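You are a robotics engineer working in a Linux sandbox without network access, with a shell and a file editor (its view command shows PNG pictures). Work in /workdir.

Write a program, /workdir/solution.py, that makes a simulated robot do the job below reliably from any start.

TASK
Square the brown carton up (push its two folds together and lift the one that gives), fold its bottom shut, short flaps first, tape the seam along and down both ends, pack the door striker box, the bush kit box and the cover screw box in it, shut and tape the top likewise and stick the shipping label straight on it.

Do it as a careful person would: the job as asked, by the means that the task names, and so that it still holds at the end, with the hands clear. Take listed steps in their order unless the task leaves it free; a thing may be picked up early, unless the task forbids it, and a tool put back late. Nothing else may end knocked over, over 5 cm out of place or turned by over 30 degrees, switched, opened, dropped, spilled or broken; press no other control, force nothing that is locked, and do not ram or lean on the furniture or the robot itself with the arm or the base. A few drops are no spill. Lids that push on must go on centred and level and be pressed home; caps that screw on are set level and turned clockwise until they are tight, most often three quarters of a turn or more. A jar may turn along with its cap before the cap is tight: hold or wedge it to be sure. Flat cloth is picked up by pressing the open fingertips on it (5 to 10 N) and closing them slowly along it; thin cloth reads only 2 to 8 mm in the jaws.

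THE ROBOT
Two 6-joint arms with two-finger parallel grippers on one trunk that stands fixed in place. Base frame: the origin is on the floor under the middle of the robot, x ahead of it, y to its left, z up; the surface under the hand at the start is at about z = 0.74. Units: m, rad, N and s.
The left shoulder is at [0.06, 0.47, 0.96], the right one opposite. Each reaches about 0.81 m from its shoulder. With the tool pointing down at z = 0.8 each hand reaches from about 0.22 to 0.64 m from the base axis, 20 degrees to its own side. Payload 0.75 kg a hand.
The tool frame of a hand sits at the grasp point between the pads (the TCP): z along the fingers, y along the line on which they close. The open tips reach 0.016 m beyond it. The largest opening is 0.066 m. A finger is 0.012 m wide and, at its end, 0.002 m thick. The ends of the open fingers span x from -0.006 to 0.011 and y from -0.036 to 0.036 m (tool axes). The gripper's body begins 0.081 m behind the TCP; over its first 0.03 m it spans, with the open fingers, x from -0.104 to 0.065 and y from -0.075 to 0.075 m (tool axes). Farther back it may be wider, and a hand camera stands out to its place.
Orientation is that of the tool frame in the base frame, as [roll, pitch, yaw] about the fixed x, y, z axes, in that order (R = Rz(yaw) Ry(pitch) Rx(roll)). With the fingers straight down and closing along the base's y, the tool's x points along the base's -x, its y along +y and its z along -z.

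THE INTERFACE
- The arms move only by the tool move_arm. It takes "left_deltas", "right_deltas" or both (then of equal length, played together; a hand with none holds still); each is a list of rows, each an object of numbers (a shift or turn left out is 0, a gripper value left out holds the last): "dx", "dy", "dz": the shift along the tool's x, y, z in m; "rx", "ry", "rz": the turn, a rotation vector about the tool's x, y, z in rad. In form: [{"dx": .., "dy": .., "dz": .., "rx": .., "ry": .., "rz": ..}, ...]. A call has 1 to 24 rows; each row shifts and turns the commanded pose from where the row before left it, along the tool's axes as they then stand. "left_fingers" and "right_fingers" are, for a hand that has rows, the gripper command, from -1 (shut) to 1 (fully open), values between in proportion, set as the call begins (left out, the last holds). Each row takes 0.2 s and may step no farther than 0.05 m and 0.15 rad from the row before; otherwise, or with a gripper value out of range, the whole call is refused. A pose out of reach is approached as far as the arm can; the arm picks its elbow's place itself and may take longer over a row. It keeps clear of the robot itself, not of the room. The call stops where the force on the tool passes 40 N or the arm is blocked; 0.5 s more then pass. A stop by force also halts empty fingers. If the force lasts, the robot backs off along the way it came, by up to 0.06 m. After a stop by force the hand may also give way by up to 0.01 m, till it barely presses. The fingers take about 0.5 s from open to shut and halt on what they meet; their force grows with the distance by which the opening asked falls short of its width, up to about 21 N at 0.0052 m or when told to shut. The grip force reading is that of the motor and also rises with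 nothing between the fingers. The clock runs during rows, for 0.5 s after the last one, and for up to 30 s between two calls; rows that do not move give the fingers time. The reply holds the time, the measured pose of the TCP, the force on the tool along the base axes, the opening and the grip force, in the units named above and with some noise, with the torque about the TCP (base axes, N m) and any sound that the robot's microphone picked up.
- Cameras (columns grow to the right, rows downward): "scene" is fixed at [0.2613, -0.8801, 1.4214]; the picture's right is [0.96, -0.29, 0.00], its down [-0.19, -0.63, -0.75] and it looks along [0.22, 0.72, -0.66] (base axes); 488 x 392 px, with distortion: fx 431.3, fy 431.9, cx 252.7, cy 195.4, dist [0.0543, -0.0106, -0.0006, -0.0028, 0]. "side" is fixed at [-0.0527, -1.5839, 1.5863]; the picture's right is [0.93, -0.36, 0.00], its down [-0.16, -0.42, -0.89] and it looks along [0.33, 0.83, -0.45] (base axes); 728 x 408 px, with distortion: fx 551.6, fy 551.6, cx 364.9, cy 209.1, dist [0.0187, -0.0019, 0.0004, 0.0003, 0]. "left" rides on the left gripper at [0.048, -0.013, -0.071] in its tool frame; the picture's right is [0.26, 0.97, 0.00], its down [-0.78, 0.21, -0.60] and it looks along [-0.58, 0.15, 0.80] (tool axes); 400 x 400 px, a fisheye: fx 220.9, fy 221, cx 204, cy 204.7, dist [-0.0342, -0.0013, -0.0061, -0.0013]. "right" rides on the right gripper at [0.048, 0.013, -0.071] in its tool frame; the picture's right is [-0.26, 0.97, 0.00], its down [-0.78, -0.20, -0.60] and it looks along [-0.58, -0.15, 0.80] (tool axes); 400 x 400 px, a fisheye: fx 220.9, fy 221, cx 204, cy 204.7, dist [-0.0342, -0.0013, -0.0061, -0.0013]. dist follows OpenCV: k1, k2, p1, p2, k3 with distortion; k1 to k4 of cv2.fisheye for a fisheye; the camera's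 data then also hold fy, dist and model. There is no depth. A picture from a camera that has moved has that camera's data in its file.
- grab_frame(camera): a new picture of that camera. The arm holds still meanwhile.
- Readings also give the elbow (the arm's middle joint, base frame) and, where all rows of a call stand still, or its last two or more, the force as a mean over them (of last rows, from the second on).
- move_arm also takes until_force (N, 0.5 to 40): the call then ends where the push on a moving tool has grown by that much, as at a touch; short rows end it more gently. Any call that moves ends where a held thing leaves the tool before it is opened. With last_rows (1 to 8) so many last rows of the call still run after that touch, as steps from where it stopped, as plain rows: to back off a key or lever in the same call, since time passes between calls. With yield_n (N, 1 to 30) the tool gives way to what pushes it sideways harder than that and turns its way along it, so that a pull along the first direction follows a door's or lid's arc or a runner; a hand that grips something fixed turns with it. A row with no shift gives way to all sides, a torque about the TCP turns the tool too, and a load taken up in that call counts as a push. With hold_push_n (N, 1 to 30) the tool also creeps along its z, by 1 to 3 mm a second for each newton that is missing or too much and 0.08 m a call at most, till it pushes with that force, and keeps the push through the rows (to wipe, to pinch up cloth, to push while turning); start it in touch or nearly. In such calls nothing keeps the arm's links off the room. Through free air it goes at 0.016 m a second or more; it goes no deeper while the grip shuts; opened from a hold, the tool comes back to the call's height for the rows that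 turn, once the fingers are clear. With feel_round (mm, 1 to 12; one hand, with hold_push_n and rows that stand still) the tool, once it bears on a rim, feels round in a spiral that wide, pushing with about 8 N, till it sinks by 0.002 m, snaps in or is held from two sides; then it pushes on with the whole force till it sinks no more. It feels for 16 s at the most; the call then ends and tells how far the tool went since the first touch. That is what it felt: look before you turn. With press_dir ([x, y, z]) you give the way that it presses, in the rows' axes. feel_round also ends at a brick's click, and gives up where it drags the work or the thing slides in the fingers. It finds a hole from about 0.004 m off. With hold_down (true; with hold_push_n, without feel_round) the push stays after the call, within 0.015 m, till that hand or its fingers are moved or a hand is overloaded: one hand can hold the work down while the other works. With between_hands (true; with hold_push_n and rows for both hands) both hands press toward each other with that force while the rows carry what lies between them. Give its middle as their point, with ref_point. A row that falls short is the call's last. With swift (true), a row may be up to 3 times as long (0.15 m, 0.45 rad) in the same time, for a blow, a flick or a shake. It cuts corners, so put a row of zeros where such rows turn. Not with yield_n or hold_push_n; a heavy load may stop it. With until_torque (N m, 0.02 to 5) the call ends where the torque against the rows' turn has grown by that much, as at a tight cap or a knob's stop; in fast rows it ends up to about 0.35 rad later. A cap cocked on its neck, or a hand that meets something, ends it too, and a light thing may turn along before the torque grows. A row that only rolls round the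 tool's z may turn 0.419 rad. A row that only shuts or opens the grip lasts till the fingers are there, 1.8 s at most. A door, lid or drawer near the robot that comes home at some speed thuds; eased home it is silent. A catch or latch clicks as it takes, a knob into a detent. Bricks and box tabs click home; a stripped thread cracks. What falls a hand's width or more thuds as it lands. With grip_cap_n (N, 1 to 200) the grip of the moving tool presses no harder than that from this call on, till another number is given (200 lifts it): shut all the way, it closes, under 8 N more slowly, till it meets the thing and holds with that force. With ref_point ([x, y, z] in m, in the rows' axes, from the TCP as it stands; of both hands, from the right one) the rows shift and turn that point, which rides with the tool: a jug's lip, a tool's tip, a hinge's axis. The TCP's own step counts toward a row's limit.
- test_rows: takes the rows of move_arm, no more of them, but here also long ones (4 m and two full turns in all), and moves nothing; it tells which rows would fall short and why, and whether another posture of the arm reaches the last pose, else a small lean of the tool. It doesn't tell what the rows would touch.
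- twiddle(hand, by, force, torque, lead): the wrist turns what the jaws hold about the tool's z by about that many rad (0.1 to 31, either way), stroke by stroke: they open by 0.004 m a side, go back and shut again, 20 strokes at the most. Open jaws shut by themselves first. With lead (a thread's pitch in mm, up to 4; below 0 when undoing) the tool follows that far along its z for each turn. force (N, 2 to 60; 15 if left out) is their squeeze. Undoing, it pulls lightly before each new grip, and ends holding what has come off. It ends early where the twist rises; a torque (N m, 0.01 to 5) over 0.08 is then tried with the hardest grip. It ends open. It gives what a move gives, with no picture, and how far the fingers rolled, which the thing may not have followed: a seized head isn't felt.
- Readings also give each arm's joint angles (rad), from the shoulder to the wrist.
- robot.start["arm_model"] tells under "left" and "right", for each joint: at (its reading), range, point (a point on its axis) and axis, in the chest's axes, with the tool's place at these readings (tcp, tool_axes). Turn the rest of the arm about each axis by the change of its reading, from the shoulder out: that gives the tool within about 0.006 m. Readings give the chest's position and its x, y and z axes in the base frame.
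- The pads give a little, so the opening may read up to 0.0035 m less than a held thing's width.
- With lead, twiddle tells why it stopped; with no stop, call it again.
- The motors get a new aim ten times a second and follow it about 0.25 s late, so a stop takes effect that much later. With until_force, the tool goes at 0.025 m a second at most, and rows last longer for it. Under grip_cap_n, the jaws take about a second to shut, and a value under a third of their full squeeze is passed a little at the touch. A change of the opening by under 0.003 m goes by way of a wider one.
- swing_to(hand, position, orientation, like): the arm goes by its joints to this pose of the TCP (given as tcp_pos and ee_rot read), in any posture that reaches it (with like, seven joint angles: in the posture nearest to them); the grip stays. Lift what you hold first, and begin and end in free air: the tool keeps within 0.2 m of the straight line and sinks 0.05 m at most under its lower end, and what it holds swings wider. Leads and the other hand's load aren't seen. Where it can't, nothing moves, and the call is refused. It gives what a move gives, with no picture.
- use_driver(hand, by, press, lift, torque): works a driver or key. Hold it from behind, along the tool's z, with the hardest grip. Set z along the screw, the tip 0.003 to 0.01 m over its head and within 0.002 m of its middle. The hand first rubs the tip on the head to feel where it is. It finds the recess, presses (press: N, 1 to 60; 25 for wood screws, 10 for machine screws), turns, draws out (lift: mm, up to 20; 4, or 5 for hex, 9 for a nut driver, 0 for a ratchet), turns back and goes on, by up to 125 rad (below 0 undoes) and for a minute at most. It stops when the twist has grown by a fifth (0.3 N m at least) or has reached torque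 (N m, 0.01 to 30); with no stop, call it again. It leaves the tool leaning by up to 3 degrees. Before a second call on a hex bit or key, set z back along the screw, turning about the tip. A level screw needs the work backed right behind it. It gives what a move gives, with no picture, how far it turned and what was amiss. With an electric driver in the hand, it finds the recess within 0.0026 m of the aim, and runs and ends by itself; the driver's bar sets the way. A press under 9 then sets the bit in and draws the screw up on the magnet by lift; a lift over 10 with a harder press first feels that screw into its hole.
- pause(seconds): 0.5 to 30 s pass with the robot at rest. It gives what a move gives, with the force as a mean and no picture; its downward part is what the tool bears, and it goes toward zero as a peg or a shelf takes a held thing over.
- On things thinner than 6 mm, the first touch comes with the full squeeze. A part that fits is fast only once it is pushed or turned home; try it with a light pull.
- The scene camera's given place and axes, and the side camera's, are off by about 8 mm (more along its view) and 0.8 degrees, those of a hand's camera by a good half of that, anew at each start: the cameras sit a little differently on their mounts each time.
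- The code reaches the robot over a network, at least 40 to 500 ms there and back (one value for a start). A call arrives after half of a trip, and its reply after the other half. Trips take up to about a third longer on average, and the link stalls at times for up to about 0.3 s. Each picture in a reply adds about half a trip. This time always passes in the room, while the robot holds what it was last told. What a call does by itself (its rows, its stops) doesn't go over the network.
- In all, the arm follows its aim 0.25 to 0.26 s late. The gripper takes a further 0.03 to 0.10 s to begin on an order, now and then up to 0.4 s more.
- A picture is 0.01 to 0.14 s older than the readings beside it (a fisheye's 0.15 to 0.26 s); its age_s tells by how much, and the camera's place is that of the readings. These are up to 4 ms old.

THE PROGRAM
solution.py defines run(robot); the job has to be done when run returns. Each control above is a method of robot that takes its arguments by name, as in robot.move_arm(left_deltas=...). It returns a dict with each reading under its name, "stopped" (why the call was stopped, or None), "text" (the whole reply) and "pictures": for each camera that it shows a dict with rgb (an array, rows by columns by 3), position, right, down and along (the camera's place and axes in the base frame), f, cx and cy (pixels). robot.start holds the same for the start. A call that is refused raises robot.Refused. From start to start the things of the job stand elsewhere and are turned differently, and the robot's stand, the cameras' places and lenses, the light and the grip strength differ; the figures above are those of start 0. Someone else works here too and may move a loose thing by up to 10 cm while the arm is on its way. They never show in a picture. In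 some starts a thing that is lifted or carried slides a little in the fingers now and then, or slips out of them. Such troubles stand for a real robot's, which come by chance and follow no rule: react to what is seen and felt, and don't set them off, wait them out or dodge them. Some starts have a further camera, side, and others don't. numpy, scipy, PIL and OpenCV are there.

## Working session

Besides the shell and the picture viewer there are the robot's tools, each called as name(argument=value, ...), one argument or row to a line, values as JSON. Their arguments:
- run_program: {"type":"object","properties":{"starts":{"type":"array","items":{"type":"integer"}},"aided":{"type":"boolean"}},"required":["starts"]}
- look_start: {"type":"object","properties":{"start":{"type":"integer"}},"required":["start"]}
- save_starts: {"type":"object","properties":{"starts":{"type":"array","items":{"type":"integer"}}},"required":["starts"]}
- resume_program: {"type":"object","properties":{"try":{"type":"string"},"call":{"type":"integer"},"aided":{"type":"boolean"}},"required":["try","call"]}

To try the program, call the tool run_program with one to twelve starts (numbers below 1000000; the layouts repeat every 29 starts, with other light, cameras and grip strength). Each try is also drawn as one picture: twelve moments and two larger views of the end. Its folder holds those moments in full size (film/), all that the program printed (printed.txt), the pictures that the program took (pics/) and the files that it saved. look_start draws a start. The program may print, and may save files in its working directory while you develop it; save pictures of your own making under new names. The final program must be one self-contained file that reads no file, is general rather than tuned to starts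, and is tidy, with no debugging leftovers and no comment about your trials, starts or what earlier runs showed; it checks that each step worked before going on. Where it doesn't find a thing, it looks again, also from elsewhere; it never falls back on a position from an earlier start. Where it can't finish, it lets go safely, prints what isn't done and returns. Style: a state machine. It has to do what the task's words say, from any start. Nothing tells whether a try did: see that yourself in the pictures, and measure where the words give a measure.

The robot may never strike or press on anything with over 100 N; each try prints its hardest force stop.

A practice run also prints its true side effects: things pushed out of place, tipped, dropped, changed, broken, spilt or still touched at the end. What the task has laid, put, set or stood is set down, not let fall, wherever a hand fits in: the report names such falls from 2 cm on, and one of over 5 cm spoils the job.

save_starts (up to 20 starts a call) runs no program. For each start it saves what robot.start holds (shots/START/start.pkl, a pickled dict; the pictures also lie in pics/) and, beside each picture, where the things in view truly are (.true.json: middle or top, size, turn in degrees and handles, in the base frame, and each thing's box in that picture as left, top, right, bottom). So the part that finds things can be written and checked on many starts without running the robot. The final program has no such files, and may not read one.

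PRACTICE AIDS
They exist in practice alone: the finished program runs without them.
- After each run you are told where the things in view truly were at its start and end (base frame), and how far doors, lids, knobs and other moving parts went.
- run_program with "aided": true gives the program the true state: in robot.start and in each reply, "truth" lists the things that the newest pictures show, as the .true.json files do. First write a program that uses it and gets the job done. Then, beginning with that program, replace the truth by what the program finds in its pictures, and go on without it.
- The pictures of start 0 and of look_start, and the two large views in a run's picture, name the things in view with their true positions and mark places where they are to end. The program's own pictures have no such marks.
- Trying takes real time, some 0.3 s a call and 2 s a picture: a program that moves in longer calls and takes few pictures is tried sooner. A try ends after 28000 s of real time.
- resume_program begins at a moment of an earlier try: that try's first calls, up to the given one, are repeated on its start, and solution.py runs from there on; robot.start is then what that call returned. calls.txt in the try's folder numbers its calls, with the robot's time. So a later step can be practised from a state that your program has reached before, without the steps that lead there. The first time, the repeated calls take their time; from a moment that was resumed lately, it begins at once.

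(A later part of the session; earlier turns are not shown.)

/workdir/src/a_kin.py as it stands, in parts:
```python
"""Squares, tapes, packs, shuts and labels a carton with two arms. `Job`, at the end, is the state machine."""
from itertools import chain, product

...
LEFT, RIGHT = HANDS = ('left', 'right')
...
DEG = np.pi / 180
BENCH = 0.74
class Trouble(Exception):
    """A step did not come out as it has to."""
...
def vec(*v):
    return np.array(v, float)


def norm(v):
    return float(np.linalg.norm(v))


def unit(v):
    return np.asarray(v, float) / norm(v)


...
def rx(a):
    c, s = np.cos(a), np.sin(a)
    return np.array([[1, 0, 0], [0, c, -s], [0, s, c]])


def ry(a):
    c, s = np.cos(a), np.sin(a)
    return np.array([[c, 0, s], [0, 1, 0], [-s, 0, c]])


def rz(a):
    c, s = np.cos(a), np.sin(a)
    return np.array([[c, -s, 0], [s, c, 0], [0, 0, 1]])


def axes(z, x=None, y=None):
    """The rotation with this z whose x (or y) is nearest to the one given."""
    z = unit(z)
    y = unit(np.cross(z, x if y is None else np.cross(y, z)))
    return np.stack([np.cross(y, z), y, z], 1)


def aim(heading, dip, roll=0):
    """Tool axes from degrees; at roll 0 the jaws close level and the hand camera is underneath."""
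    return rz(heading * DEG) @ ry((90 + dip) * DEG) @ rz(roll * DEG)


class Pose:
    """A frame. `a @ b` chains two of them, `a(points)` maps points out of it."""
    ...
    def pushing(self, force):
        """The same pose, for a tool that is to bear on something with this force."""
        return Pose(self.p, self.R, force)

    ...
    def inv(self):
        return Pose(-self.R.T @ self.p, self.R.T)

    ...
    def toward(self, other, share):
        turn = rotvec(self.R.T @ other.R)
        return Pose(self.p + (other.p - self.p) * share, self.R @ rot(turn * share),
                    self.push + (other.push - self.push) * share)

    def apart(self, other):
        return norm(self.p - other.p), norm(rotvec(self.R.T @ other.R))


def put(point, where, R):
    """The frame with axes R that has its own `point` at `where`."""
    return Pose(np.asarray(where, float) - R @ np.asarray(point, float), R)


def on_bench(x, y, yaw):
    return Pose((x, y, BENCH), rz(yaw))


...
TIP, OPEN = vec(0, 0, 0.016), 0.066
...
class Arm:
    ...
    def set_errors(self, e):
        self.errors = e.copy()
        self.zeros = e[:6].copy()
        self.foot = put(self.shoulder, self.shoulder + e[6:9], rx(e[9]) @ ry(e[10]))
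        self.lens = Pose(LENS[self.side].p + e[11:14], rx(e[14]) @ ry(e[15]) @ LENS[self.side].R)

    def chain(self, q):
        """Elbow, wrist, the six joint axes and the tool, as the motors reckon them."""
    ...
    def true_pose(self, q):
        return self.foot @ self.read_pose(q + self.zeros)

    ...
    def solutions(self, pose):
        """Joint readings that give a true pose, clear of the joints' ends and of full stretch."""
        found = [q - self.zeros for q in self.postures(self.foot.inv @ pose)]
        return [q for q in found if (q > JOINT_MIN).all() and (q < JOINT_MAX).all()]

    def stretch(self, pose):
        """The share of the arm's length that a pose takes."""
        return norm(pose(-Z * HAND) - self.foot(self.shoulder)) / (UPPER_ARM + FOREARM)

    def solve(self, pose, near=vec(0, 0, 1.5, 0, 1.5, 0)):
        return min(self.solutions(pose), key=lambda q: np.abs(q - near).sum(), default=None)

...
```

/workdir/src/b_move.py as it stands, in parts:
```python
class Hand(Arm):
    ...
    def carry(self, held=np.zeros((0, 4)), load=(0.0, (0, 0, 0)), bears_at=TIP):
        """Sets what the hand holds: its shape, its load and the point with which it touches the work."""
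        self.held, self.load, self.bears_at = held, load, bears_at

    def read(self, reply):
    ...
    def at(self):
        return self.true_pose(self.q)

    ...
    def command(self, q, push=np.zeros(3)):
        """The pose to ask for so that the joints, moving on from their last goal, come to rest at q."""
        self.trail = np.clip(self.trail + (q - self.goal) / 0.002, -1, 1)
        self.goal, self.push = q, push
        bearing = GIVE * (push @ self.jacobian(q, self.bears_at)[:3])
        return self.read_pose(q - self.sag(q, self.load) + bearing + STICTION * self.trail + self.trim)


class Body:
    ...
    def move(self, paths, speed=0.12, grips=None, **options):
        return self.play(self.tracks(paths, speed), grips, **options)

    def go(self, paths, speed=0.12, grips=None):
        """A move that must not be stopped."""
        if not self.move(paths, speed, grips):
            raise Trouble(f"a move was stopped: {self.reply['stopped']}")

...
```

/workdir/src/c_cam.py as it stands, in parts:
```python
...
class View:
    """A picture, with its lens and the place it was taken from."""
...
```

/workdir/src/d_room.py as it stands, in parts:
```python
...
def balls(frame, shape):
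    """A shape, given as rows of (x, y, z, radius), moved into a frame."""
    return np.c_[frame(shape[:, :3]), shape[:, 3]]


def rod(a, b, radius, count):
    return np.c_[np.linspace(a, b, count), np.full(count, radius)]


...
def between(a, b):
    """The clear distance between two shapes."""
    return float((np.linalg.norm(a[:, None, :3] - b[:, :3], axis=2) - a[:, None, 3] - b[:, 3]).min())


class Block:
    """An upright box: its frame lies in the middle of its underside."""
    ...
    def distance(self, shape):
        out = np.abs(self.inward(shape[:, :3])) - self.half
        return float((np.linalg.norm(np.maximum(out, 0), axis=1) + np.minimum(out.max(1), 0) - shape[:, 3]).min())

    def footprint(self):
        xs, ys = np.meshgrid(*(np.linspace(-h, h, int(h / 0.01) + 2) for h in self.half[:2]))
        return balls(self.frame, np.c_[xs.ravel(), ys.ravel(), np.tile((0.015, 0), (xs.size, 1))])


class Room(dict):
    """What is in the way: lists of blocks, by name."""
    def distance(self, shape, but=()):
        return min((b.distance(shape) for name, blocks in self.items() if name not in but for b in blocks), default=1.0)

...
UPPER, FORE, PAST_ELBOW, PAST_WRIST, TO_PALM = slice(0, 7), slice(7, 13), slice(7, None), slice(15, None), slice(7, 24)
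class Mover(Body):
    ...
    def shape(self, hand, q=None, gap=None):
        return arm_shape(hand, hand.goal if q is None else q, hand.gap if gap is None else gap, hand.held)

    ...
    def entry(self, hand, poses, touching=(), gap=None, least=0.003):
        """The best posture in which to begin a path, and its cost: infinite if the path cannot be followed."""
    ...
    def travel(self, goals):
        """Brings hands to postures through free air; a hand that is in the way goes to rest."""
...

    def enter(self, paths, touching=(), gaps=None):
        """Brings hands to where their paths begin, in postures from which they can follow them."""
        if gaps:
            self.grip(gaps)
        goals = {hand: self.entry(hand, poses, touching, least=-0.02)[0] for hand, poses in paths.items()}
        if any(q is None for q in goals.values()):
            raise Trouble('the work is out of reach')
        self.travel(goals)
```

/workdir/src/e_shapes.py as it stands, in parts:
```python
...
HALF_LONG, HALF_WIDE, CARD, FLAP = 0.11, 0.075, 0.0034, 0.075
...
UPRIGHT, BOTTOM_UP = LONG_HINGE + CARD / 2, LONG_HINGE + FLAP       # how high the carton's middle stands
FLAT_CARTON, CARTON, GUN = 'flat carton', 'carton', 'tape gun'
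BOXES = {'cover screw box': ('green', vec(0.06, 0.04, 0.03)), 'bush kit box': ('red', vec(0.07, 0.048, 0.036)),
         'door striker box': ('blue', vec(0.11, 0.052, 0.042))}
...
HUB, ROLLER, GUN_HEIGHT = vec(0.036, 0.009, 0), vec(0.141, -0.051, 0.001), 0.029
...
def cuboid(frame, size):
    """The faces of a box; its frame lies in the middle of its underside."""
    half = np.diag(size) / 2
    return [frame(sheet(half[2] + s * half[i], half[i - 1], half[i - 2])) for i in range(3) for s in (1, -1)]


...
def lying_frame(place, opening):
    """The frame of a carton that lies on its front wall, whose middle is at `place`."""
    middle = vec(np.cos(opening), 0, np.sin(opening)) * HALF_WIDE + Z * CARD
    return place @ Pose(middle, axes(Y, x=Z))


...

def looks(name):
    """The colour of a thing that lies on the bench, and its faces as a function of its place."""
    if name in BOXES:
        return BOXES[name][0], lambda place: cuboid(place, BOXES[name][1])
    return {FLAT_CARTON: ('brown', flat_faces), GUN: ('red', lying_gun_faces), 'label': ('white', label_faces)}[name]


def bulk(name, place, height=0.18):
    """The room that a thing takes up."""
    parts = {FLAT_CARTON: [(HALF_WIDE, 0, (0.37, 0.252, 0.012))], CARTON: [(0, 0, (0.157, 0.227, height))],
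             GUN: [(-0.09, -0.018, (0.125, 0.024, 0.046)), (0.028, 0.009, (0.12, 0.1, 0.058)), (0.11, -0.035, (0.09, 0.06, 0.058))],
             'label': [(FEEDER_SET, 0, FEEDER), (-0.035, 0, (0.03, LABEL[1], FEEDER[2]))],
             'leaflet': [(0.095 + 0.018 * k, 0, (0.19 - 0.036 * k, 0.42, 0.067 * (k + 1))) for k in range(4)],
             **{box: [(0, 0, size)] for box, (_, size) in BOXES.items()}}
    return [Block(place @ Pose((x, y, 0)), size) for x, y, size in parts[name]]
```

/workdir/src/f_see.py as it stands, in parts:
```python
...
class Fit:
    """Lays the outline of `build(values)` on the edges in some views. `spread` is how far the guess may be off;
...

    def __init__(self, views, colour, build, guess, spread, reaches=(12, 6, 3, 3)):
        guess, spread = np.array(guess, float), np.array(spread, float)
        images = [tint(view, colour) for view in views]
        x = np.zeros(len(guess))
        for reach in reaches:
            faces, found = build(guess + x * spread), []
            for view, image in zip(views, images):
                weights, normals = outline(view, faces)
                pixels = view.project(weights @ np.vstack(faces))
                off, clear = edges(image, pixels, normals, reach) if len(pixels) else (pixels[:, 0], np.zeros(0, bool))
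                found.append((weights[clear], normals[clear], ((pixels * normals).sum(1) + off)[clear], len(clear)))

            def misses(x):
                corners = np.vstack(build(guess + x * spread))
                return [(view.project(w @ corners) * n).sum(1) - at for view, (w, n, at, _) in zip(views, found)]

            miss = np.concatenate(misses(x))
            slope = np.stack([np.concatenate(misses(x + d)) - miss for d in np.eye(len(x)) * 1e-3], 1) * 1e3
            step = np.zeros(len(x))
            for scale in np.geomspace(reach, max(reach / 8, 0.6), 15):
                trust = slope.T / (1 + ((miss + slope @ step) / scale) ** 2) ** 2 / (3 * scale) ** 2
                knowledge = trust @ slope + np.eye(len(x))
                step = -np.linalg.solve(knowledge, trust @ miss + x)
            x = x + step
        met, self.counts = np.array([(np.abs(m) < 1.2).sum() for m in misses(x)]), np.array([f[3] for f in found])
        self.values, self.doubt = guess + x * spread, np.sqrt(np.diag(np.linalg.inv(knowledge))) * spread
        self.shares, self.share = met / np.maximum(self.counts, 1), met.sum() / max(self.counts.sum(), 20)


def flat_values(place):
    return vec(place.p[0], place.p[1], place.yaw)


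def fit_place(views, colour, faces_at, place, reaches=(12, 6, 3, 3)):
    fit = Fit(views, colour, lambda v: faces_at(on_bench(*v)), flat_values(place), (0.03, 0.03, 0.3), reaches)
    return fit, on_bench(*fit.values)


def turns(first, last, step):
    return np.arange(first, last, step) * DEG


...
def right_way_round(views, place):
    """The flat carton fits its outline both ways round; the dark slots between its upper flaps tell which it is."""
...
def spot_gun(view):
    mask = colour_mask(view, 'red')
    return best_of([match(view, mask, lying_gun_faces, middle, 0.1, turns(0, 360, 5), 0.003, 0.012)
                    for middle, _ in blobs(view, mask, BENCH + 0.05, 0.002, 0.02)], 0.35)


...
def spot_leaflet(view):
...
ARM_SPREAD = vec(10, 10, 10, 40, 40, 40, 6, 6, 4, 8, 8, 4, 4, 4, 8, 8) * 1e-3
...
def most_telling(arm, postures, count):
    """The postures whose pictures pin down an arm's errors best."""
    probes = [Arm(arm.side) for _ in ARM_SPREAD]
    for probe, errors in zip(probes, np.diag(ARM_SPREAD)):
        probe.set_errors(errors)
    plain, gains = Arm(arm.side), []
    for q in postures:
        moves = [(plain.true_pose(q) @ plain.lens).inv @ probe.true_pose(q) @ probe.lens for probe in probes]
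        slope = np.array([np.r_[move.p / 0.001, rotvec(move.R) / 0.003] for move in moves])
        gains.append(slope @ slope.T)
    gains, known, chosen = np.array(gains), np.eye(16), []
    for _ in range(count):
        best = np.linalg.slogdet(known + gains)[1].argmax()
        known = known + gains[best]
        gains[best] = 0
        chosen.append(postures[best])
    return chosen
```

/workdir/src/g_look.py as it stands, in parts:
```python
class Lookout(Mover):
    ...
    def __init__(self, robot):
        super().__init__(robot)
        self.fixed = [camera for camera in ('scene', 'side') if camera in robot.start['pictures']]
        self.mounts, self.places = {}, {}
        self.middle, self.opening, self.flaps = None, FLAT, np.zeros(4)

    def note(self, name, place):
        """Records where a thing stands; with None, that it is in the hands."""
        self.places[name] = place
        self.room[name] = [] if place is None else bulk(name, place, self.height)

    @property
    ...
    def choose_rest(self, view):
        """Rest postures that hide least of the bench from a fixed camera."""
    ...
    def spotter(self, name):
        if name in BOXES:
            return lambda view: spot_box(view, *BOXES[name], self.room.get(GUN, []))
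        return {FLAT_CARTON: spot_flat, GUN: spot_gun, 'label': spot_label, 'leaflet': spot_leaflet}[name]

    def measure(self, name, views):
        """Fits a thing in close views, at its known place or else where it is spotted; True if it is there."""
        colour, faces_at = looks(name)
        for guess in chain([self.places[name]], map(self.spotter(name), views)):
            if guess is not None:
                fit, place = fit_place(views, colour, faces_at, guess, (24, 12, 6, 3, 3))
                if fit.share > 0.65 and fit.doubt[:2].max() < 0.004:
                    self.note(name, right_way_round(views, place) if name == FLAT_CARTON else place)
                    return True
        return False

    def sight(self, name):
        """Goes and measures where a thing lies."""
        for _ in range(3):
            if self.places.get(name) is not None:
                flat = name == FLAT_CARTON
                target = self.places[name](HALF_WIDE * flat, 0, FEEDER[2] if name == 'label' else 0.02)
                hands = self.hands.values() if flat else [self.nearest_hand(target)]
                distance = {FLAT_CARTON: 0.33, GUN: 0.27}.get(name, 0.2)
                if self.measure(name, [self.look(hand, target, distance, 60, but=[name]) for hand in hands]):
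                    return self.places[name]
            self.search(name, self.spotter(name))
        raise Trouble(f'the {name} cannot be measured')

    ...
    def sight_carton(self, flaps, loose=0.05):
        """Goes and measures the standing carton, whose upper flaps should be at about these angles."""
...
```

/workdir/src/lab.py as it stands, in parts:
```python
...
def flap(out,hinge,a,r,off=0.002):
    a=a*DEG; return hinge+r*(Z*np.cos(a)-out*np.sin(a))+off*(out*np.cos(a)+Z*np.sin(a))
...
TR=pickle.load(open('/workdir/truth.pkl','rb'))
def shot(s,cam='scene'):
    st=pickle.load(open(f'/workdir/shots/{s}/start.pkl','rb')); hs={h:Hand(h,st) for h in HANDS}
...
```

```bash
cd /workdir; cat > src/h_poses.py <<'X'


# ---------------------------------------------------------------- where the hands go

STATION = on_bench(0.375, -0.09, 30 * DEG)      # where both arms reach all of the seam
OUTER_LONG, MID_WIDE, FLOOR = HALF_LONG + CARD, HALF_WIDE + CARD / 2, 2 * CARD
SQUARING = ((2, 22), (6, 22), (10, 20), (15, 18), (22, 15), (30, 12), (45, 8), (60, 5), (72, 4))    # degrees, N
GUN_GRIP = Pose((-0.054, -0.018, -0.009), aim(180, 90))
GUN_BALLS = np.vstack([rod((-0.14, -0.018, 0), (-0.04, -0.018, 0), 0.018, 5), rod((0.036, 0.03, 0), (0.13, -0.04, 0), 0.029, 5)])
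FAR_WALL_TILT = -64


def own_end(hand, frame):
    """A carton's frame, turned so that y points to this hand's end."""
    return frame @ Pose(R=rz(0 if hand.side == LEFT else np.pi))


def end_corner(dip):
    """The edge of the fingertips that leads when the hand dips."""
    return TIP + X * (-0.006 if dip > 0 else 0.011)


def fold_hold(hand, frame, opening, slant, force=0.0, out=0.0):
    """Shut fingers in the crease of one fold; `slant` is their angle to the long walls, in degrees."""
    corner = Y * HALF_LONG + vec(np.sin(opening * DEG), np.cos(opening * DEG), 0) * HALF_WIDE
    outward = unit(corner) * hand.sign
    R = axes(vec(-np.sin(slant * DEG), -hand.sign * np.cos(slant * DEG), 0), x=Z)
    pose = frame @ put(TIP + X * 0.0025, corner * hand.sign + outward * (0.002 + out), R)
    return pose.pushing(-force * frame.R @ outward)


def lying_hold(hand, place, opening, force=0.0, out=0.0):
    slant = 54 - 0.1 * opening if hand.side == LEFT else 68 - 0.55 * opening
    return fold_hold(hand, lying_frame(place, opening * DEG), opening, slant, force, out)


def standing_hold(hand, place, opening, force=0.0, out=0.0):
    """The carton stands bottom up; the line between the held folds keeps its direction as it opens."""
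    def slope(a):
        return np.arctan2(HALF_WIDE * np.sin(a * DEG), HALF_LONG + HALF_WIDE * np.cos(a * DEG))

    turn = slope(90) - slope(opening)
    frame = place @ Pose(Z * BOTTOM_UP, rz(turn) @ rx(np.pi))
    return fold_hold(hand, frame, opening, (15 if hand.side == LEFT else 0) - hand.sign * turn / DEG, force, out)


def standing_up(hand, flat, place):
    opening, force = SQUARING[-1]
    first = lying_frame(flat, opening * DEG)
    over, last = Pose(place(0, 0, 0.22), first.R), place @ Pose(Z * 0.2, rx(np.pi))
    lying, slant = lying_hold(hand, flat, opening, force), 20 if hand.side == LEFT else 10
    return [lying + Z * 0.1] + [fold_hold(hand, over.toward(last, s), 85, slant, force) for s in np.linspace(0, 1, 7)] \
        + [standing_hold(hand, place, 90, force)]


def clamp(hand, frame, force=0.0, out=0.0, dip=25):
    """Open fingers against a short wall; the frame is in the carton's middle."""
    s, edge = -hand.sign, end_corner(dip)
    pose = frame @ put(edge, (0, s * (OUTER_LONG + out), -edge[0]), aim(-90 * s, dip))
    return pose.pushing(-s * force * frame.R @ Y)


def clamped_way(hand, frames, force):
    """Comes down, clamps the carton, takes it through (frame, dip) pairs and leaves it."""
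    (first, dip), (last, last_dip) = frames[0], frames[-1]
    return [clamp(hand, first, 0, 0.05, dip) + Z * 0.04, clamp(hand, first, 0, 0.02, dip), clamp(hand, first, 0, 0, dip),
            *(clamp(hand, frame, force, 0, d) for frame, d in frames), clamp(hand, last, 0, 0, last_dip),
            clamp(hand, last, 0, 0.025, last_dip), clamp(hand, last, 0, 0.06, last_dip) + Z * 0.05]


def turning_over(hand, start, end, height):
    low, high = BOTTOM_UP - 0.012, UPRIGHT + 0.012
    turning = [(end @ Pose(Z * height, ry(-a * DEG)), np.interp(a, (0, 150, 180), (25, -25, -45))) for a in range(0, 181, 15)]
    setting = [(end @ Pose(Z * z, ry(np.pi)), -48) for z in (high + 0.01, high)]
    return clamped_way(hand, [(start + Z * low, 25), (start + Z * (low + 0.02), 25), *turning, *setting], 6)


def shifting(hand, start, end, middle, force):
    frames = [start.toward(end, s) + Z * (middle + 0.018) for s in np.linspace(0, 1, 5)]
    return clamped_way(hand, [(frame, 30) for frame in (frames[0] - Z * 0.008, *frames, frames[-1] - Z * 0.008)], force)


def short_flap(hand, top, angle, off=0.0):
    """Shut fingers on the outside of the short flap at this hand's end."""
    hinge = Pose((0, HALF_LONG, -0.005), rx(angle * DEG))
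    dip = np.interp(angle, (0, 90, 135), (25, 48, 62))
    return own_end(hand, top) @ put(TIP, hinge(0, 0.007 + off, 0.06), aim(-90, dip, -45 * hand.sign))


def pinch(hand, top, angle, out=0.0):
    """Fingers on the end of a long flap: the far one for the left hand, the near one for the right."""
    hinge = own_end(hand, top) @ Pose((MID_WIDE, 0, -0.002), ry(-angle * DEG))
    return hinge @ put(TIP, (0, 0.085 + out, 0.058), aim(-90, 15))


def pinching(hand, top):
    return [pinch(hand, top, 0, 0.07) + Z * 0.02, pinch(hand, top, 0, 0.045), *(pinch(hand, top, a) for a in (0, 40, 80))]


def wedge(top, z):
    """Open fingers between the edges of the short flaps, to keep them down."""
    return top @ put(TIP, (-0.028, 0, z), aim(180, 96))


def seam_hold(top, angle, off=0.0, force=0.0):
    """One open finger of the left hand on the far flap; when that is shut, the other is on the near flap."""
    hinge = Pose((MID_WIDE, 0.07, -0.002), ry(-angle * DEG))
    pose = top @ put(TIP + Y * 0.034, hinge(0.002 + 0.005 * angle / 90 + off, 0, 0.044), aim(-90, 50))
    return pose.pushing(-force * top.R @ hinge.R @ X)


def side_hold(top):
    return top @ put(TIP, (0.055, 0.03, 0.001), aim(-150, 45))


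def gun_on_seam(top, y, z, tilt):
    """The gun with its roller over the seam; `tilt` leans its nose from straight down toward +y."""
    return top @ put(ROLLER, (0, y, z), rx(tilt * DEG) @ axes(-X, x=-Z))


def tipped(lying, angle):
    """The gun on its way from lying on its side to standing on its roll."""
    R = lying.R @ ry(angle * DEG / 4) @ rx(-angle * DEG)
    rim = HUB - Z * 0.024 + 0.053 * unit(vec(np.sin(angle * DEG / 4), np.sin(angle * DEG) + 1e-6, 0))
    gun = put(rim, lying(rim), R)
    feet = np.array([rim, (-0.04, 0.022, -GUN_HEIGHT), (0.05, 0.04, -GUN_HEIGHT), (0.15, -0.05, -GUN_HEIGHT)])
    return gun + Z * (BENCH - gun(feet)[:, 2].min())


def box_grip(size, way, dip, shift, skew=0):
    return Pose(R=rz(way * DEG)) @ put(TIP, (shift, 0, size[2] - 0.016), aim(skew, dip))


def packing_grips(size):
    """Grips with which the hand and its cameras fit between the upright flaps."""
    return [box_grip(size, way, 65, max(size[0] / 2 - 0.028, 0.005)) for way in (0, 180)]


def fetching_grips(size):
    return [box_grip(size, way, dip, (0.02 - size[0] / 2) * (dip < 50), skew)
            for way in (0, 180) for dip in (80, 60, 45, 30) for skew in (0, -15, 15)]


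def slot(carton, size, grip, y):
    """Where the hand lets a box go. At the ends it leans inward, to stay clear of the short flaps."""
    tilt, forward = np.sign(y) * 20 * DEG, Pose(R=rz(0 if grip.R[0, 2] > 0 else np.pi)) @ grip
    lift = FLOOR + size[1] / 2 * abs(np.sin(tilt)) + 0.002
    return carton @ Pose((0.034 - forward(TIP)[0], y, lift), rx(tilt)) @ forward
X
cat > src/i_job.py <<'X'


# ---------------------------------------------------------------- the job

SLOTS = dict(zip(BOXES, (-0.064, 0.064, 0.0)))


class Job(Lookout):
    """The state machine. Each state checks its own result and returns the next state, or raises Trouble."""

    def __init__(self, robot):
        super().__init__(robot)
        self.both = self.left, self.right
        self.packed, self.done = [], []
        self.packing_place = self.gun_home = self.gun_grip = self.tipping_place = None

    @property
    def top(self):
        return self.places[CARTON] + Z * (self.middle + UPRIGHT)

    def each(self, path, *args):
        return {hand: path(hand, *args) for hand in self.both}

    def cost(self, paths, touching=(), gap=OPEN):
        return sum(self.entry(hand, poses, touching, gap)[1] for hand, poses in paths.items())

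    @contextmanager
    def supposing(self, changes):
        """Lets a plan be made for a room in which some things stand elsewhere."""
        room, self.room = self.room, Room({**self.room, **changes})
        try:
            yield
        finally:
            self.room = room

    # ------------------------------------------------------------ getting ready

    def survey(self):
        self.choose_rest(View(self.robot.start['pictures']['scene']))
        self.room['unseen'] = [Block(on_bench(0.6, 0, 0), (0.72, 3, 0.08)), Block(on_bench(0.85, -0.2, 0), (0.4, 0.8, 0.24))]
        self.grip({hand: OPEN for hand in self.both})
        self.search(FLAT_CARTON, spot_flat)
        self.learn_arms()
        views = [self.picture(camera) for camera in self.fixed]
        for camera, view in zip(self.fixed, views):
            view.pose = self.mounts[camera] = mounting(view, self.places[FLAT_CARTON])
        for name in ('leaflet', GUN, 'label', *BOXES):
            self.search(name, self.spotter(name), views)
        self.margin = 0.025
        for name in (GUN, 'label', *BOXES):
            self.sight(name)
        del self.room['unseen']
        self.packing_place = self.choose_packing_place()
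        return self.make_room

    def choose_packing_place(self):
        def cost(place):
            if self.room.space(bulk(CARTON, place)[0]) < 0.02:
                return np.inf
            total = self.cost(self.each(turning_over, STATION, place, self.turning_height(place)))
            for name, y in SLOTS.items():
                down = slot(place, self.sizes[name], packing_grips(self.sizes[name])[0], y)
                total += self.cost({self.left: [down + Z * 0.2, down]}) + 100 * max(0, self.left.stretch(down + Z * 0.2) - 0.95)
            return total + 30 * place.apart(STATION)[0] + 3 * place.apart(STATION)[1]

        with self.supposing({name: [] for name in (FLAT_CARTON, *BOXES)}):
            return min((on_bench(x, y, h) for x in (0.34, 0.37) for y in (-0.06, -0.03, 0) for h in turns(-30, 1, 15)), key=cost)

    def turning_height(self, place):
        swept = Block(place @ Pose(X * 0.03), (0.24, 0.26, 0.1))
        return 0.165 if self.room.space(swept, but=[CARTON, FLAT_CARTON]) > 0 else 0.23

    def squaring(self, hand, place):
        ready = lying_hold(hand, place, 2, out=0.012)
        return [ready + Z * 0.06, ready, *(lying_hold(hand, place, a) for a in (2, 30, 72)), *standing_up(hand, place, STATION)]

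    def choose_squaring_place(self):
        """The place nearest to the flat carton's own where it can be squared up."""
        now = self.places[FLAT_CARTON]
        options = [on_bench(x, y, yaw) for x in (0.38, 0.41, 0.44) for y in np.arange(-0.22, -0.02, 0.015) for yaw in turns(-100, -79, 10)]
        options.sort(key=lambda place: place.apart(now)[0] + 0.1 * place.apart(now)[1] + 0.25 * abs(place.yaw + np.pi / 2))
        options = [(place, 0.03) for place in options]
        if abs(now.yaw + np.pi / 2) < 16 * DEG and 0.345 < now.p[0] < 0.47:
            options.insert(0, (now, 0.008))
        with self.supposing({name: [] for name in (FLAT_CARTON, *BOXES)}):
            for place, space in options:
                if self.room.space(bulk(FLAT_CARTON, place)[0]) > space \
                        and self.cost(self.each(self.squaring, place), ['bench'], 0) < 16:
                    return place
        raise Trouble('there is no room to square the carton up')

    def sliding_way(self, start, goal):
        """Places by which the flat carton slides to a goal past the things that stay."""
        centre = Pose(X * HALF_WIDE)
        far, turn = (start @ centre).apart(goal @ centre)
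        way, count = [start], int(max(far / 0.02, turn / (8 * DEG))) + 1
        for left in range(count, 1, -1):
            wish = (way[-1] @ centre).toward(goal @ centre, 1 / left) @ centre.inv
            way.append(max((wish + vec(x, y, 0) for x, y in product((-0.02, -0.01, 0, 0.01, 0.02), repeat=2)),
                           key=lambda place: 5 * min(self.room.space(bulk(FLAT_CARTON, place)[0], [FLAT_CARTON, *BOXES]), 0.015)
                           + 5 * min((place @ centre).p[0], 0.36) - place.apart(wish)[0]))
        return way + [goal]

    def make_room(self):
        """Takes the boxes out of the way of the carton and the hands, then slides the flat carton into place."""
        start, goal = self.places[FLAT_CARTON], self.choose_squaring_place()
        way = self.sliding_way(start, goal)
        zone = [bulk(FLAT_CARTON, place)[0].footprint() for place in way] + [Block(STATION, (0.2, 0.33, 0.1)).footprint()]
        zone += [Block(STATION.toward(self.packing_place, s), (0.2, 0.29, 0.1)).footprint() for s in (0.5, 1)]
        zone += [self.shape(hand, hand.solve(lying_hold(hand, goal, a, out=0.012)), 0) for hand in self.both for a in (2, 72)]
        zone = np.vstack(zone)
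        strays = [name for name in BOXES if self.room[name][0].distance(zone) < 0.008 or not self.packable(name, self.places[name])]
        if strays:
            self.park(strays, zone)
        elif goal is not start:
            self.slide(way[:9] if len(way) > 11 else way)
        else:
            return self.square_up
        return self.make_room

    def best_grip(self, name, places, grips, hands):
        """The hand and grip that suit a box at all the places: (cost, hand, grip)."""
        def cost(hand, grip):
            paths = [[place @ grip + Z * 0.06, place @ grip] for place in places]
            return sum(self.cost({hand: path}, ['bench', name], self.jaws(name)) for path in paths) \
                + 10 * abs(grip.R[0, 1]) + 2 * grip.R[2, 2] + 60 * max(0, hand.stretch(paths[0][0]) - 0.95)

        return min(((cost(hand, grip), hand, grip) for hand in hands for grip in grips), key=lambda option: option[0])

    def jaws(self, name):
        return min(OPEN, self.sizes[name][1] + 0.022)

    def packable(self, name, place):
        with self.supposing({FLAT_CARTON: [], name: [], CARTON: [Block(self.packing_place, (0.18, 0.25, 0.18))]}):
            return self.best_grip(name, [place], packing_grips(self.sizes[name]), [self.left])[0] < 1.5

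    def parking_place(self, name, zone):
        options = [on_bench(x, y, yaw) for x in np.arange(0.3, 0.59, 0.02) for y in np.arange(0.1, 0.36, 0.02) for yaw in turns(-90, 1, 45)]

        def space(place):
            block = Block(place, self.sizes[name] + (0, 0.02, 0))
            ground = block.footprint()
            return min(block.distance(zone), self.room.space(block, [name]), ground[:, 0].min() - 0.235, 0.42 - ground[:, 1].max())

        spaces = [(space(place), place) for place in options]
        for room, place in sorted(spaces, key=lambda s: s[1].apart(self.places[name])[0] - 10 * min(s[0], 0.04)):
            if room > 0.015 and self.packable(name, place):
                return place
        raise Trouble(f'there is no room to put the {name} aside')

    def park(self, names, zone):
        """Puts the handiest of some boxes aside. One that only the right hand reaches goes by way of the flat carton."""
        costs = {name: self.best_grip(name, [self.places[name]], fetching_grips(self.sizes[name]), [self.left])[0] for name in names}
        name = min(costs, key=costs.get)
        if costs[name] < np.inf:
            hand, goal = self.left, self.parking_place(name, zone)
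        else:
            spots = [self.places[FLAT_CARTON](HALF_WIDE + u, v, 0.011) for u in (-0.12, 0, 0.12) for v in (-0.06, 0, 0.06)]
            hand, goal = self.right, Pose(min(spots, key=lambda p: norm(p - self.left.shoulder)), rz(-35 * DEG))
        grip = self.pick(hand, name, fetching_grips)
        with self.supposing({FLAT_CARTON: []}):
            goal = min((goal, goal @ Pose(R=rz(np.pi))), key=lambda p: self.cost({hand: [p @ grip + Z * 0.09, p @ grip]}, ['bench']))
        self.enter({hand: [goal @ grip + Z * 0.09, goal @ grip]}, ['bench', FLAT_CARTON])
        self.go({hand: [goal @ grip + Z * 0.015, (goal @ grip).pushing(-2 * Z)]}, 0.08)
        self.release(hand, self.jaws(name))
        self.note(name, goal)
        self.go({hand: goal @ grip + Z * 0.06})

    def pick(self, hand, name, grips):
        """Takes a box after a last look from close by, and returns the hand's pose in the box's frame."""
        for _ in range(5):
            place = self.places[name]
            cost, _, grip = self.best_grip(name, [place], grips(self.sizes[name]), [hand])
            if cost == np.inf:
                raise Trouble(f'the {name} cannot be gripped where it is')
            self.enter({hand: [place @ grip + Z * 0.06, place @ grip]}, ['bench', name], {hand: OPEN})
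            if not self.measure(name, [self.picture(hand.side)]):
                self.sight(name)
            elif (np.array(self.places[name].apart(place)) < (0.008, 0.1)).all():
                break
        else:
            raise Trouble(f'the {name} does not keep its place')
        place, size = self.places[name], self.sizes[name]
        self.go({hand: place @ grip + Z * 0.03}, grips={hand: self.jaws(name)})
        self.settle(hand)
        self.go({hand: place @ grip}, 0.06)
        self.grip({hand: 0})
        if abs(hand.gap - size[1] + 0.001) > 0.005:
            raise Trouble(f'the fingers missed the {name}')
        grip = put(TIP, grip(TIP), rz(np.arctan(grip.R[0, 1] / grip.R[1, 1])) @ grip.R)
        ends = [vec(s * (size[0] - size[1]) / 2, 0, size[2] / 2) for s in (-1, 1)]
        hand.carry(balls(grip.inv, rod(*ends, size[1] * 0.55, 3)), (0.15, grip.inv(0, 0, 0)))
        self.room[name] = []
        self.go({hand: hand.aim + Z * 0.06})
        return grip

    def release(self, hand, gap):
        hand.push = np.zeros(3)
        hand.carry()
        self.grip({hand: gap})

    def slide(self, way):
        """Slides the flat carton over the bench under two pressing hands."""
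        def path(hand, dip):
            half = way[len(way) // 2]
            spot = half.inv(half(HALF_WIDE, 0, 0.01) - Y * hand.sign * 0.1)
            points = np.array([place(spot) for place in way])
            poses = [put(TIP + X * 0.011, p, aim(np.arctan2(*(p - hand.shoulder)[1::-1]) / DEG, dip)) for p in points]
            pulls = [unit(d + 1e-9) * 3 for d in np.diff(points, axis=0)]
            pressed = [pose.pushing(pull - 9 * Z) for pose, pull in zip(poses, [0, *pulls])]
            return [poses[0] + Z * 0.05, poses[0] + Z * 0.005, *pressed, poses[-1].pushing(-4 * Z), poses[-1] + Z * 0.05]

        touching = ['bench', FLAT_CARTON]
        paths = {hand: min((path(hand, dip) for dip in (70, 60, 50, 40, 30)),
                           key=lambda p: self.cost({hand: p}, touching, 0.02) + 100 * max(0.93, *map(hand.stretch, p)))
                 for hand in self.both}
        self.enter(paths, touching, {hand: 0.02 for hand in self.both})
        self.go({hand: p[1:] for hand, p in paths.items()}, 0.07)
        self.note(FLAT_CARTON, way[-1])
        self.grip({hand: OPEN for hand in self.both})
        self.sight(FLAT_CARTON)

    # ------------------------------------------------------------ squaring up

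    def held_opening(self):
        """How far the carton is open, in degrees, from the distance between the fingers in its two folds."""
        half = norm(self.left.at(TIP) - self.right.at(TIP)) / 2 - 0.0015
        return np.arccos(np.clip((half ** 2 - HALF_LONG ** 2 - HALF_WIDE ** 2) / (2 * HALF_LONG * HALF_WIDE), -1, 1)) / DEG

    def push_folds(self, place, offset):
        """Pushes the two folds together and lifts the one that gives; False if the carton stays flat.
        It gives only where the fingers bear level with the creases, so they first feel for the bench."""
        def holds(*args, **more):
            return {hand: lying_hold(hand, place, *args, **more) + Z * lift[hand] for hand in self.both}

        lift = {hand: BENCH + 0.001 - lying_hold(hand, place, 2)(TIP)[2] for hand in self.both}
        self.go({hand: [pose + Z * 0.006, pose.pushing(-5 * Z)] for hand, pose in holds(2, out=0.012).items()}, 0.06)
        lift = {hand: hand.at(TIP)[2] - BENCH - 0.002 for hand in self.both}
        lift[self.right] += offset
        level = holds(2)[self.right](TIP)[2]
        for _ in range(4):
            self.go(holds(2, out=0.008), 0.05)
            self.go(holds(2, 3), 0.03)
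            miss = self.right.at(TIP)[2] - level
            if abs(miss) < 0.0007:
                break
            lift[self.right] -= 0.8 * miss
        self.go({hand: [holds(2, force)[hand] for force in (8, 14, 19)] for hand in self.both})
        for opening, force in SQUARING:
            self.go(holds(opening, force), 0.05)
            if opening == 30 and self.held_opening() < 22:
                self.go({hand: [holds(2, 12)[hand], holds(2, 3)[hand], holds(2, out=0.012)[hand]] for hand in self.both}, 0.05)
                return False
        return True

    def square_up(self):
        place = self.places[FLAT_CARTON]
        with self.supposing({FLAT_CARTON: []}):
            self.enter(self.each(self.squaring, place), ['bench'], {hand: 0 for hand in self.both})
        if not self.measure(FLAT_CARTON, [self.picture(camera) for camera in (LEFT, RIGHT, 'scene')]):
            self.sight(FLAT_CARTON)
        if self.places[FLAT_CARTON].apart(place)[0] > 0.008:
            return self.make_room
        place = self.places[FLAT_CARTON]
        if not self.push_folds(place, (0.0005, 0.002, -0.001, 0.0012, -0.002)[self.setbacks['square_up'] % 5]):
            raise Trouble('the carton stays flat')
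        self.note(FLAT_CARTON, None)
        self.go(self.each(standing_up, place, STATION), 0.08)
        self.middle = BOTTOM_UP
        self.note(CARTON, STATION)
        return self.break_creases

    def break_creases(self):
        """Bends the walls on past square, so far that they spring back to it."""
        asked = 90
        while self.held_opening() < 124 and asked < 155:
            asked += min(15, 128 - self.held_opening())
            self.go(self.each(standing_hold, STATION, asked, 3), 0.04)
        self.wait(3)
        self.go({hand: [standing_hold(hand, STATION, a) for a in (120, 105, 90)] + [standing_hold(hand, STATION, 90, out=0.035)]
                 for hand in self.both}, 0.04)
        self.go({hand: hand.aim + Z * 0.04 for hand in self.both}, grips={hand: OPEN for hand in self.both})
        self.opening = np.pi / 2
        self.done.append('square')
        return self.set_at_station

    def set_at_station(self):
        for _ in range(3):
            place = self.sight_carton((0, 0, 0, 0))
            if (np.array(place.apart(STATION)) < (0.012, 4 * DEG)).all():
                return self.fold_short_flaps
            self.clamp_along(self.each(shifting, place, STATION, self.middle, 10 if self.packed else 6), STATION)
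        raise Trouble('the carton does not come to stand where it can be taped')

    def clamp_along(self, paths, end):
        with self.supposing({CARTON: []}):
            goals = self.entries(paths)
        self.grip({hand: OPEN for hand in self.both})
        self.travel(goals)
        self.go({hand: path[1] for hand, path in paths.items()})
        self.settle(*self.both)
        self.go({hand: path[2:] for hand, path in paths.items()}, 0.07)
        self.note(CARTON, end)

    # ------------------------------------------------------------ folding shut

    def fold_short_flaps(self):
        """Both at once, and far down, so that they stay nearly level."""
        top = self.top
        paths = {hand: [short_flap(hand, top, 0, 0.035)] + [short_flap(hand, top, a) for a in (*range(0, 121, 15), 133)]
                 for hand in self.both}
        self.grip({hand: 0 for hand in self.both})
        with self.supposing({CARTON: []}):
            goals = self.entries(paths)
        self.travel(goals)
        self.go({hand: path[1:] for hand, path in paths.items()}, 0.07)
        self.wait(10)
        self.go({hand: path[-2:4:-1] + [path[5] + Z * 0.07 - top.R @ Y * hand.sign * 0.08] for hand, path in paths.items()}, 0.08)
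        self.grip({hand: OPEN for hand in self.both})
        self.sight_carton((0, 82, 0, 82))
        return self.fold_long_flaps

    def fold_long_flaps(self):
        top, left, right = self.top, self.left, self.right
        self.grip({left: 0.04, right: OPEN})
        with self.supposing({CARTON: []}):
            goals = self.entries({right: [wedge(top, 0.12), wedge(top, 0)], left: pinching(left, top)})
        self.travel(goals)
        self.go({left: pinching(left, top)[1:3], right: [wedge(top, 0.06), wedge(top, 0.025)]}, 0.1)
        self.settle(left, right)
        self.take_flap(left)
        self.go({right: wedge(top, -0.018)}, 0.05)
        self.go({left: [pinch(left, top, a).pushing(-3 * Z) for a in (15, 30, 45, 55)]}, 0.08)
        self.go({right: wedge(top, 0.12)}, 0.1, {right: 0.04})
        self.go({left: [pinch(left, top, a).pushing(-3 * Z) for a in (70, 80)]}, 0.08)
        with self.supposing({CARTON: []}):
            goals = self.entries({right: pinching(right, top)})
        self.travel(goals)
        self.go({right: pinching(right, top)[1:3]}, 0.1)
        self.settle(right)
        self.take_flap(right)
        angles = (15, 30, 45, 60, 70, 80)
        self.go({right: [pinch(right, top, a) for a in angles],
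                 left: [pinch(left, top, 80).pushing(-3 * Z * (1 - a / 80)) for a in angles]}, 0.08)
        self.wait(4)
        self.go({left: [pinch(left, top, a) for a in (68, 55)]}, 0.1)
        self.grip({left: 0.02})
        self.go({left: [pinch(left, top, 48, 0.05), pinch(left, top, 48, 0.06) + Z * 0.05]}, 0.1)
        self.go({left: seam_hold(top, 35, 0.03)}, 0.1, {left: OPEN})
        self.go({left: [seam_hold(top, a, 0, force) for a, force in ((45, 0), (60, 3), (75, 5), (80, 5))]}, 0.05)
        self.grip({right: 0.008})
        self.go({right: pinch(right, top, 78, 0.06)}, 0.1)
        self.go({left: seam_hold(top, 90, 0, 15), right: pinch(right, top, 78, 0.1) + Z * 0.05}, 0.06)
        self.flaps = np.full(4, np.pi / 2)
        self.sight_carton((85, 90, 85, 90))
        return self.take_gun

    def take_flap(self, hand):
        self.grip({hand: 0})

    # ------------------------------------------------------------ taping

    def roller(self, y, z, tilt, push=(0, 0, 0)):
        return (gun_on_seam(self.top, y, z, tilt) @ self.gun_grip).pushing(self.top.R @ push)

    @contextmanager
    def level_wrist(self):
        """Keeps the right forearm from rolling while the wrist passes through straight."""
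        self.right.stride[3] = 0.01
        try:
            yield
        finally:
            self.right.stride[3] = self.right.stride[0]

    def choose_tipping_place(self):
        """Where the lying gun can be rolled onto its roll by bending the wrist alone."""
        def cost(option):
            heading, far, lying = option
            with self.level_wrist():
                effort = self.cost({self.right: [tipped(lying, a) @ GUN_GRIP for a in range(0, 91, 15)]}, ['bench', GUN], 0.02)
            space = self.room.distance(balls(lying, GUN_BALLS), ['bench', GUN])
            return effort + abs(heading + 15) / 10 + 30 * abs(far - 0.53) + 500 * max(0, 0.015 - space)

        foot = vec(*self.right.foot(self.right.shoulder)[:2], BENCH + GUN_HEIGHT + GUN_GRIP.p[2])
        return min(((heading, far, put(GUN_GRIP.p, foot + rz(heading * DEG) @ X * far, rz((heading + 92) * DEG)))
                    for heading in (-25, -15, -5) for far in (0.47, 0.5, 0.53)), key=cost)[2]

    def take_gun(self):
        right = self.right
        self.grip({right: OPEN})
        for _ in range(5):
            place = self.places[GUN]
            grasp = (place + Z * GUN_HEIGHT) @ GUN_GRIP
            self.travel({right: self.gun_posture(grasp + Z * 0.09)})
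            if not self.measure(GUN, [self.picture(RIGHT)]):
                self.sight(GUN)
            elif self.places[GUN].apart(place)[0] < 0.01:
                break
        else:
            raise Trouble('the tape gun does not keep its place')
        self.gun_home = self.places[GUN] + Z * GUN_HEIGHT
        self.tipping_place = lying = self.choose_tipping_place()
        grasp = self.gun_home @ GUN_GRIP
        self.go({right: [grasp + Z * 0.06, grasp]}, 0.08, {right: 0.05})
        self.settle(right)
        self.grip({right: 0})
        if abs(right.gap - 0.02) > 0.005:
            raise Trouble('the fingers missed the tape gun')
        self.gun_grip = GUN_GRIP + (self.gun_home.inv(right.at.p) - GUN_GRIP.p) * (1, 0, 1)
        self.room[GUN] = []
        self.bear_gun(False)
        self.go({right: lying @ self.gun_grip}, 0.08)
        with self.level_wrist():
            self.go({right: [tipped(lying, a) @ self.gun_grip for a in range(10, 91, 10)]}, 0.08)
        self.bear_gun(True)
        self.go({right: right.aim + Z * 0.03}, 0.06)
        return self.tape_seam

    def gun_posture(self, pose):
        for turn in turns(0, 41, 4):
            for q in self.right.solutions(Pose(pose.p, rz(turn) @ pose.R)):
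                if q[4] > 0 and q[5] > 0:
                    return q
        raise Trouble('the tape gun is out of reach')

    def bear_gun(self, lifted):
        inward = self.gun_grip.inv
        load = (0.65, inward(0.01, 0, 0)) if lifted else (0.2, np.zeros(3))
        self.right.carry(balls(inward, GUN_BALLS), load, inward(ROLLER if lifted else HUB))

    def tape_seam(self):
        """One strip: up the near end, along the seam and down the far end. The edges are rounded without pressure."""
        left, right, roller, wall = self.left, self.right, self.roller, OUTER_LONG + 0.0115
        self.go({right: [roller(y, -0.04, 45) for y in (-0.19, -0.15, -wall)]}, 0.07)
        self.heard = ''
        for force in (4, 6, 8, 10, 12, 14):
            self.go({right: roller(-wall, -0.04, 45, (0, force, 0))}, 0.04)
            if 'rip' in self.heard:
                break
        else:
            raise Trouble('the tape does not take on the carton')
        self.go({right: roller(-wall, 0, 45, (0, force, 3))}, 0.03)
        self.go({right: [roller(-wall, 0.025, 35), roller(-0.105, 0.025, 12)]}, 0.07)
        self.go({right: roller(-0.105, 0.012, 12, (0, 0, -10))}, 0.04)
        self.go({right: roller(0, 0.012, 12, (0, 2, -10))}, 0.04)
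        self.go({left: left.aim.pushing((0, 0, 0)) + Z * 0.02}, 0.05)
        self.go({left: side_hold(self.top) + Z * 0.02}, 0.1, {left: 0.003})
        self.go({left: side_hold(self.top).pushing(-14 * Z)}, 0.05)
        self.go({right: roller(0.1, 0.012, 0, (0, 1, -10))}, 0.04)
        self.go({right: [roller(0.1, 0.014, -5), roller(0.108, 0.016, FAR_WALL_TILT)]}, 0.06)
        self.go({right: [roller(wall + 0.003, z, FAR_WALL_TILT) for z in (0.012, -0.004)]}, 0.03)
        for z, force in ((-0.004, 6), (-0.004, 11), (-0.046, 11)):
            self.go({right: roller(wall, z, FAR_WALL_TILT, (0, -force, 0))}, 0.03)
        early = 'snap' in self.heard
        for y, tilt, force in ((wall, -38, 5), (wall + 0.005, -33, 8), (0.15, -35, 0), (0.18, -35, 0), (0.22, -35, 0)):
            if 'snap' not in self.heard:
                self.go({right: roller(y, -0.046, tilt, (0, -force, 0))}, 0.05)
        self.go({right: [roller(0.15, -0.04, -35), roller(0.15, 0.04, -15), roller(-0.2, 0.04, 45)]}, 0.1)
        self.go({left: left.aim.pushing((0, 0, 0)) + Z * 0.05}, 0.06)
        print('early', early, self.heard)
        return self.put_gun_back

    def put_gun_back(self):
        right, lying, grip = self.right, self.tipping_place, self.gun_grip
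        self.go({right: [tipped(lying, 90) @ grip + Z * 0.03, tipped(lying, 90) @ grip]}, 0.08)
        self.bear_gun(False)
        with self.level_wrist():
            self.go({right: [tipped(lying, a) @ grip for a in range(80, -1, -10)]}, 0.08)
        self.go({right: self.gun_home @ grip}, 0.08)
        self.release(right, 0.05)
        self.note(GUN, self.gun_home - Z * GUN_HEIGHT)
        self.go({right: right.aim + Z * 0.09}, grips={right: OPEN})
        self.grip({self.left: OPEN})
        self.sight_carton((90, 90, 90, 90))
        return self.take_label if self.packed else self.turn_over

    # ------------------------------------------------------------ packing

    def turn_over(self):
        end = self.packing_place
        self.clamp_along(self.each(turning_over, self.places[CARTON], end, self.turning_height(end)), end)
        self.middle, self.opening = UPRIGHT, np.pi - self.opening
        return self.pack

    def pack(self):
        left, name = self.left, next(name for name in BOXES if name not in self.packed)
        carton = self.sight_carton((0, 0, 0, 0))
        self.travel({self.right: self.rest[self.right]})
        grip = self.pick(left, name, packing_grips)
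        down = slot(carton, self.sizes[name], grip, SLOTS[name])
        with self.supposing({CARTON: []}):
            goals = self.entries({left: [down + Z * 0.2, down]}, ['bench'])
        self.travel(goals)
        self.settle(left)
        self.go({left: down + Z * 0.04}, 0.08)
        self.move({left: down}, 0.03)
        self.release(left, min(OPEN, self.sizes[name][1] + 0.012))
        self.packed.append(name)
        self.go({left: [down + Z * 0.03, down + Z * 0.2]}, 0.08)
        return self.set_at_station if len(self.packed) == len(BOXES) else self.pack

    def take_label(self):
        return None

    # ------------------------------------------------------------ the machine

    def let_go(self):
        pass

    def run(self, state=None):
        self.setbacks = Counter()
        state = state or self.survey
        while state:
            state = self.step(state)

    def step(self, state):
        return state()


def run(robot):
    Job(robot).run()
X
python3 - <<'X'
p='/workdir/src/a_kin.py'; s=open(p).read()
s=s.replace("from itertools","from collections import Counter\nfrom contextlib import contextmanager\nfrom itertools"); open(p,'w').write(s)
p='/workdir/src/d_room.py'; s=open(p).read()
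s=s[:s.index("    def enter(")]+'''    def entries(self, paths, touching=()):
        goals = {hand: self.entry(hand, poses, touching, least=-0.02)[0] for hand, poses in paths.items()}
        if any(q is None for q in goals.values()):
            raise Trouble('the work is out of reach')
        return goals

    def enter(self, paths, touching=(), gaps=None):
        """Brings hands to where their paths begin, in postures from which they can follow them."""
        if gaps:
            self.grip(gaps)
        self.travel(self.entries(paths, touching))
'''
open(p,'w').write(s)
p='/workdir/src/e_shapes.py'; s=open(p).read()
s=s[:s.index("def looks(")]+s[s.index("def bulk("):]
s=s.replace("""k in range(4)],
             **{box: [(0, 0, size)] for box, (_, size) in BOXES.items()}}""","k in range(4)]}")
open(p,'w').write(s)
p='/workdir/src/f_see.py'; s=open(p).read()
s=s.replace('''    fit = Fit(views, colour, lambda v: faces_at(on_bench(*v)), flat_values(place), (0.03, 0.03, 0.3), reaches)
    return fit, on_bench(*fit.values)''','''    lift = Z * (place.p[2] - BENCH)
    fit = Fit(views, colour, lambda v: faces_at(on_bench(*v) + lift), flat_values(place), (0.03, 0.03, 0.3), reaches)
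    return fit, on_bench(*fit.values) + lift''')
open(p,'w').write(s)
p='/workdir/src/g_look.py'; s=open(p).read()
s=s.replace("""        self.room[name] = [] if place is None else bulk(name, place, self.height)
""","""        if place is None:
            self.room[name] = []
        else:
            self.room[name] = [Block(place, self.sizes[name])] if name in BOXES else bulk(name, place, self.height)
""").replace("""        self.mounts, self.places = {}, {}
""","""        self.mounts, self.places = {}, {}
        self.sizes = {name: size for name, (_, size) in BOXES.items()}
""")
a=s.index("    def measure(self"); b=s.index("    def sight(self")
s=s[:a]+'''    def measure(self, name, views):
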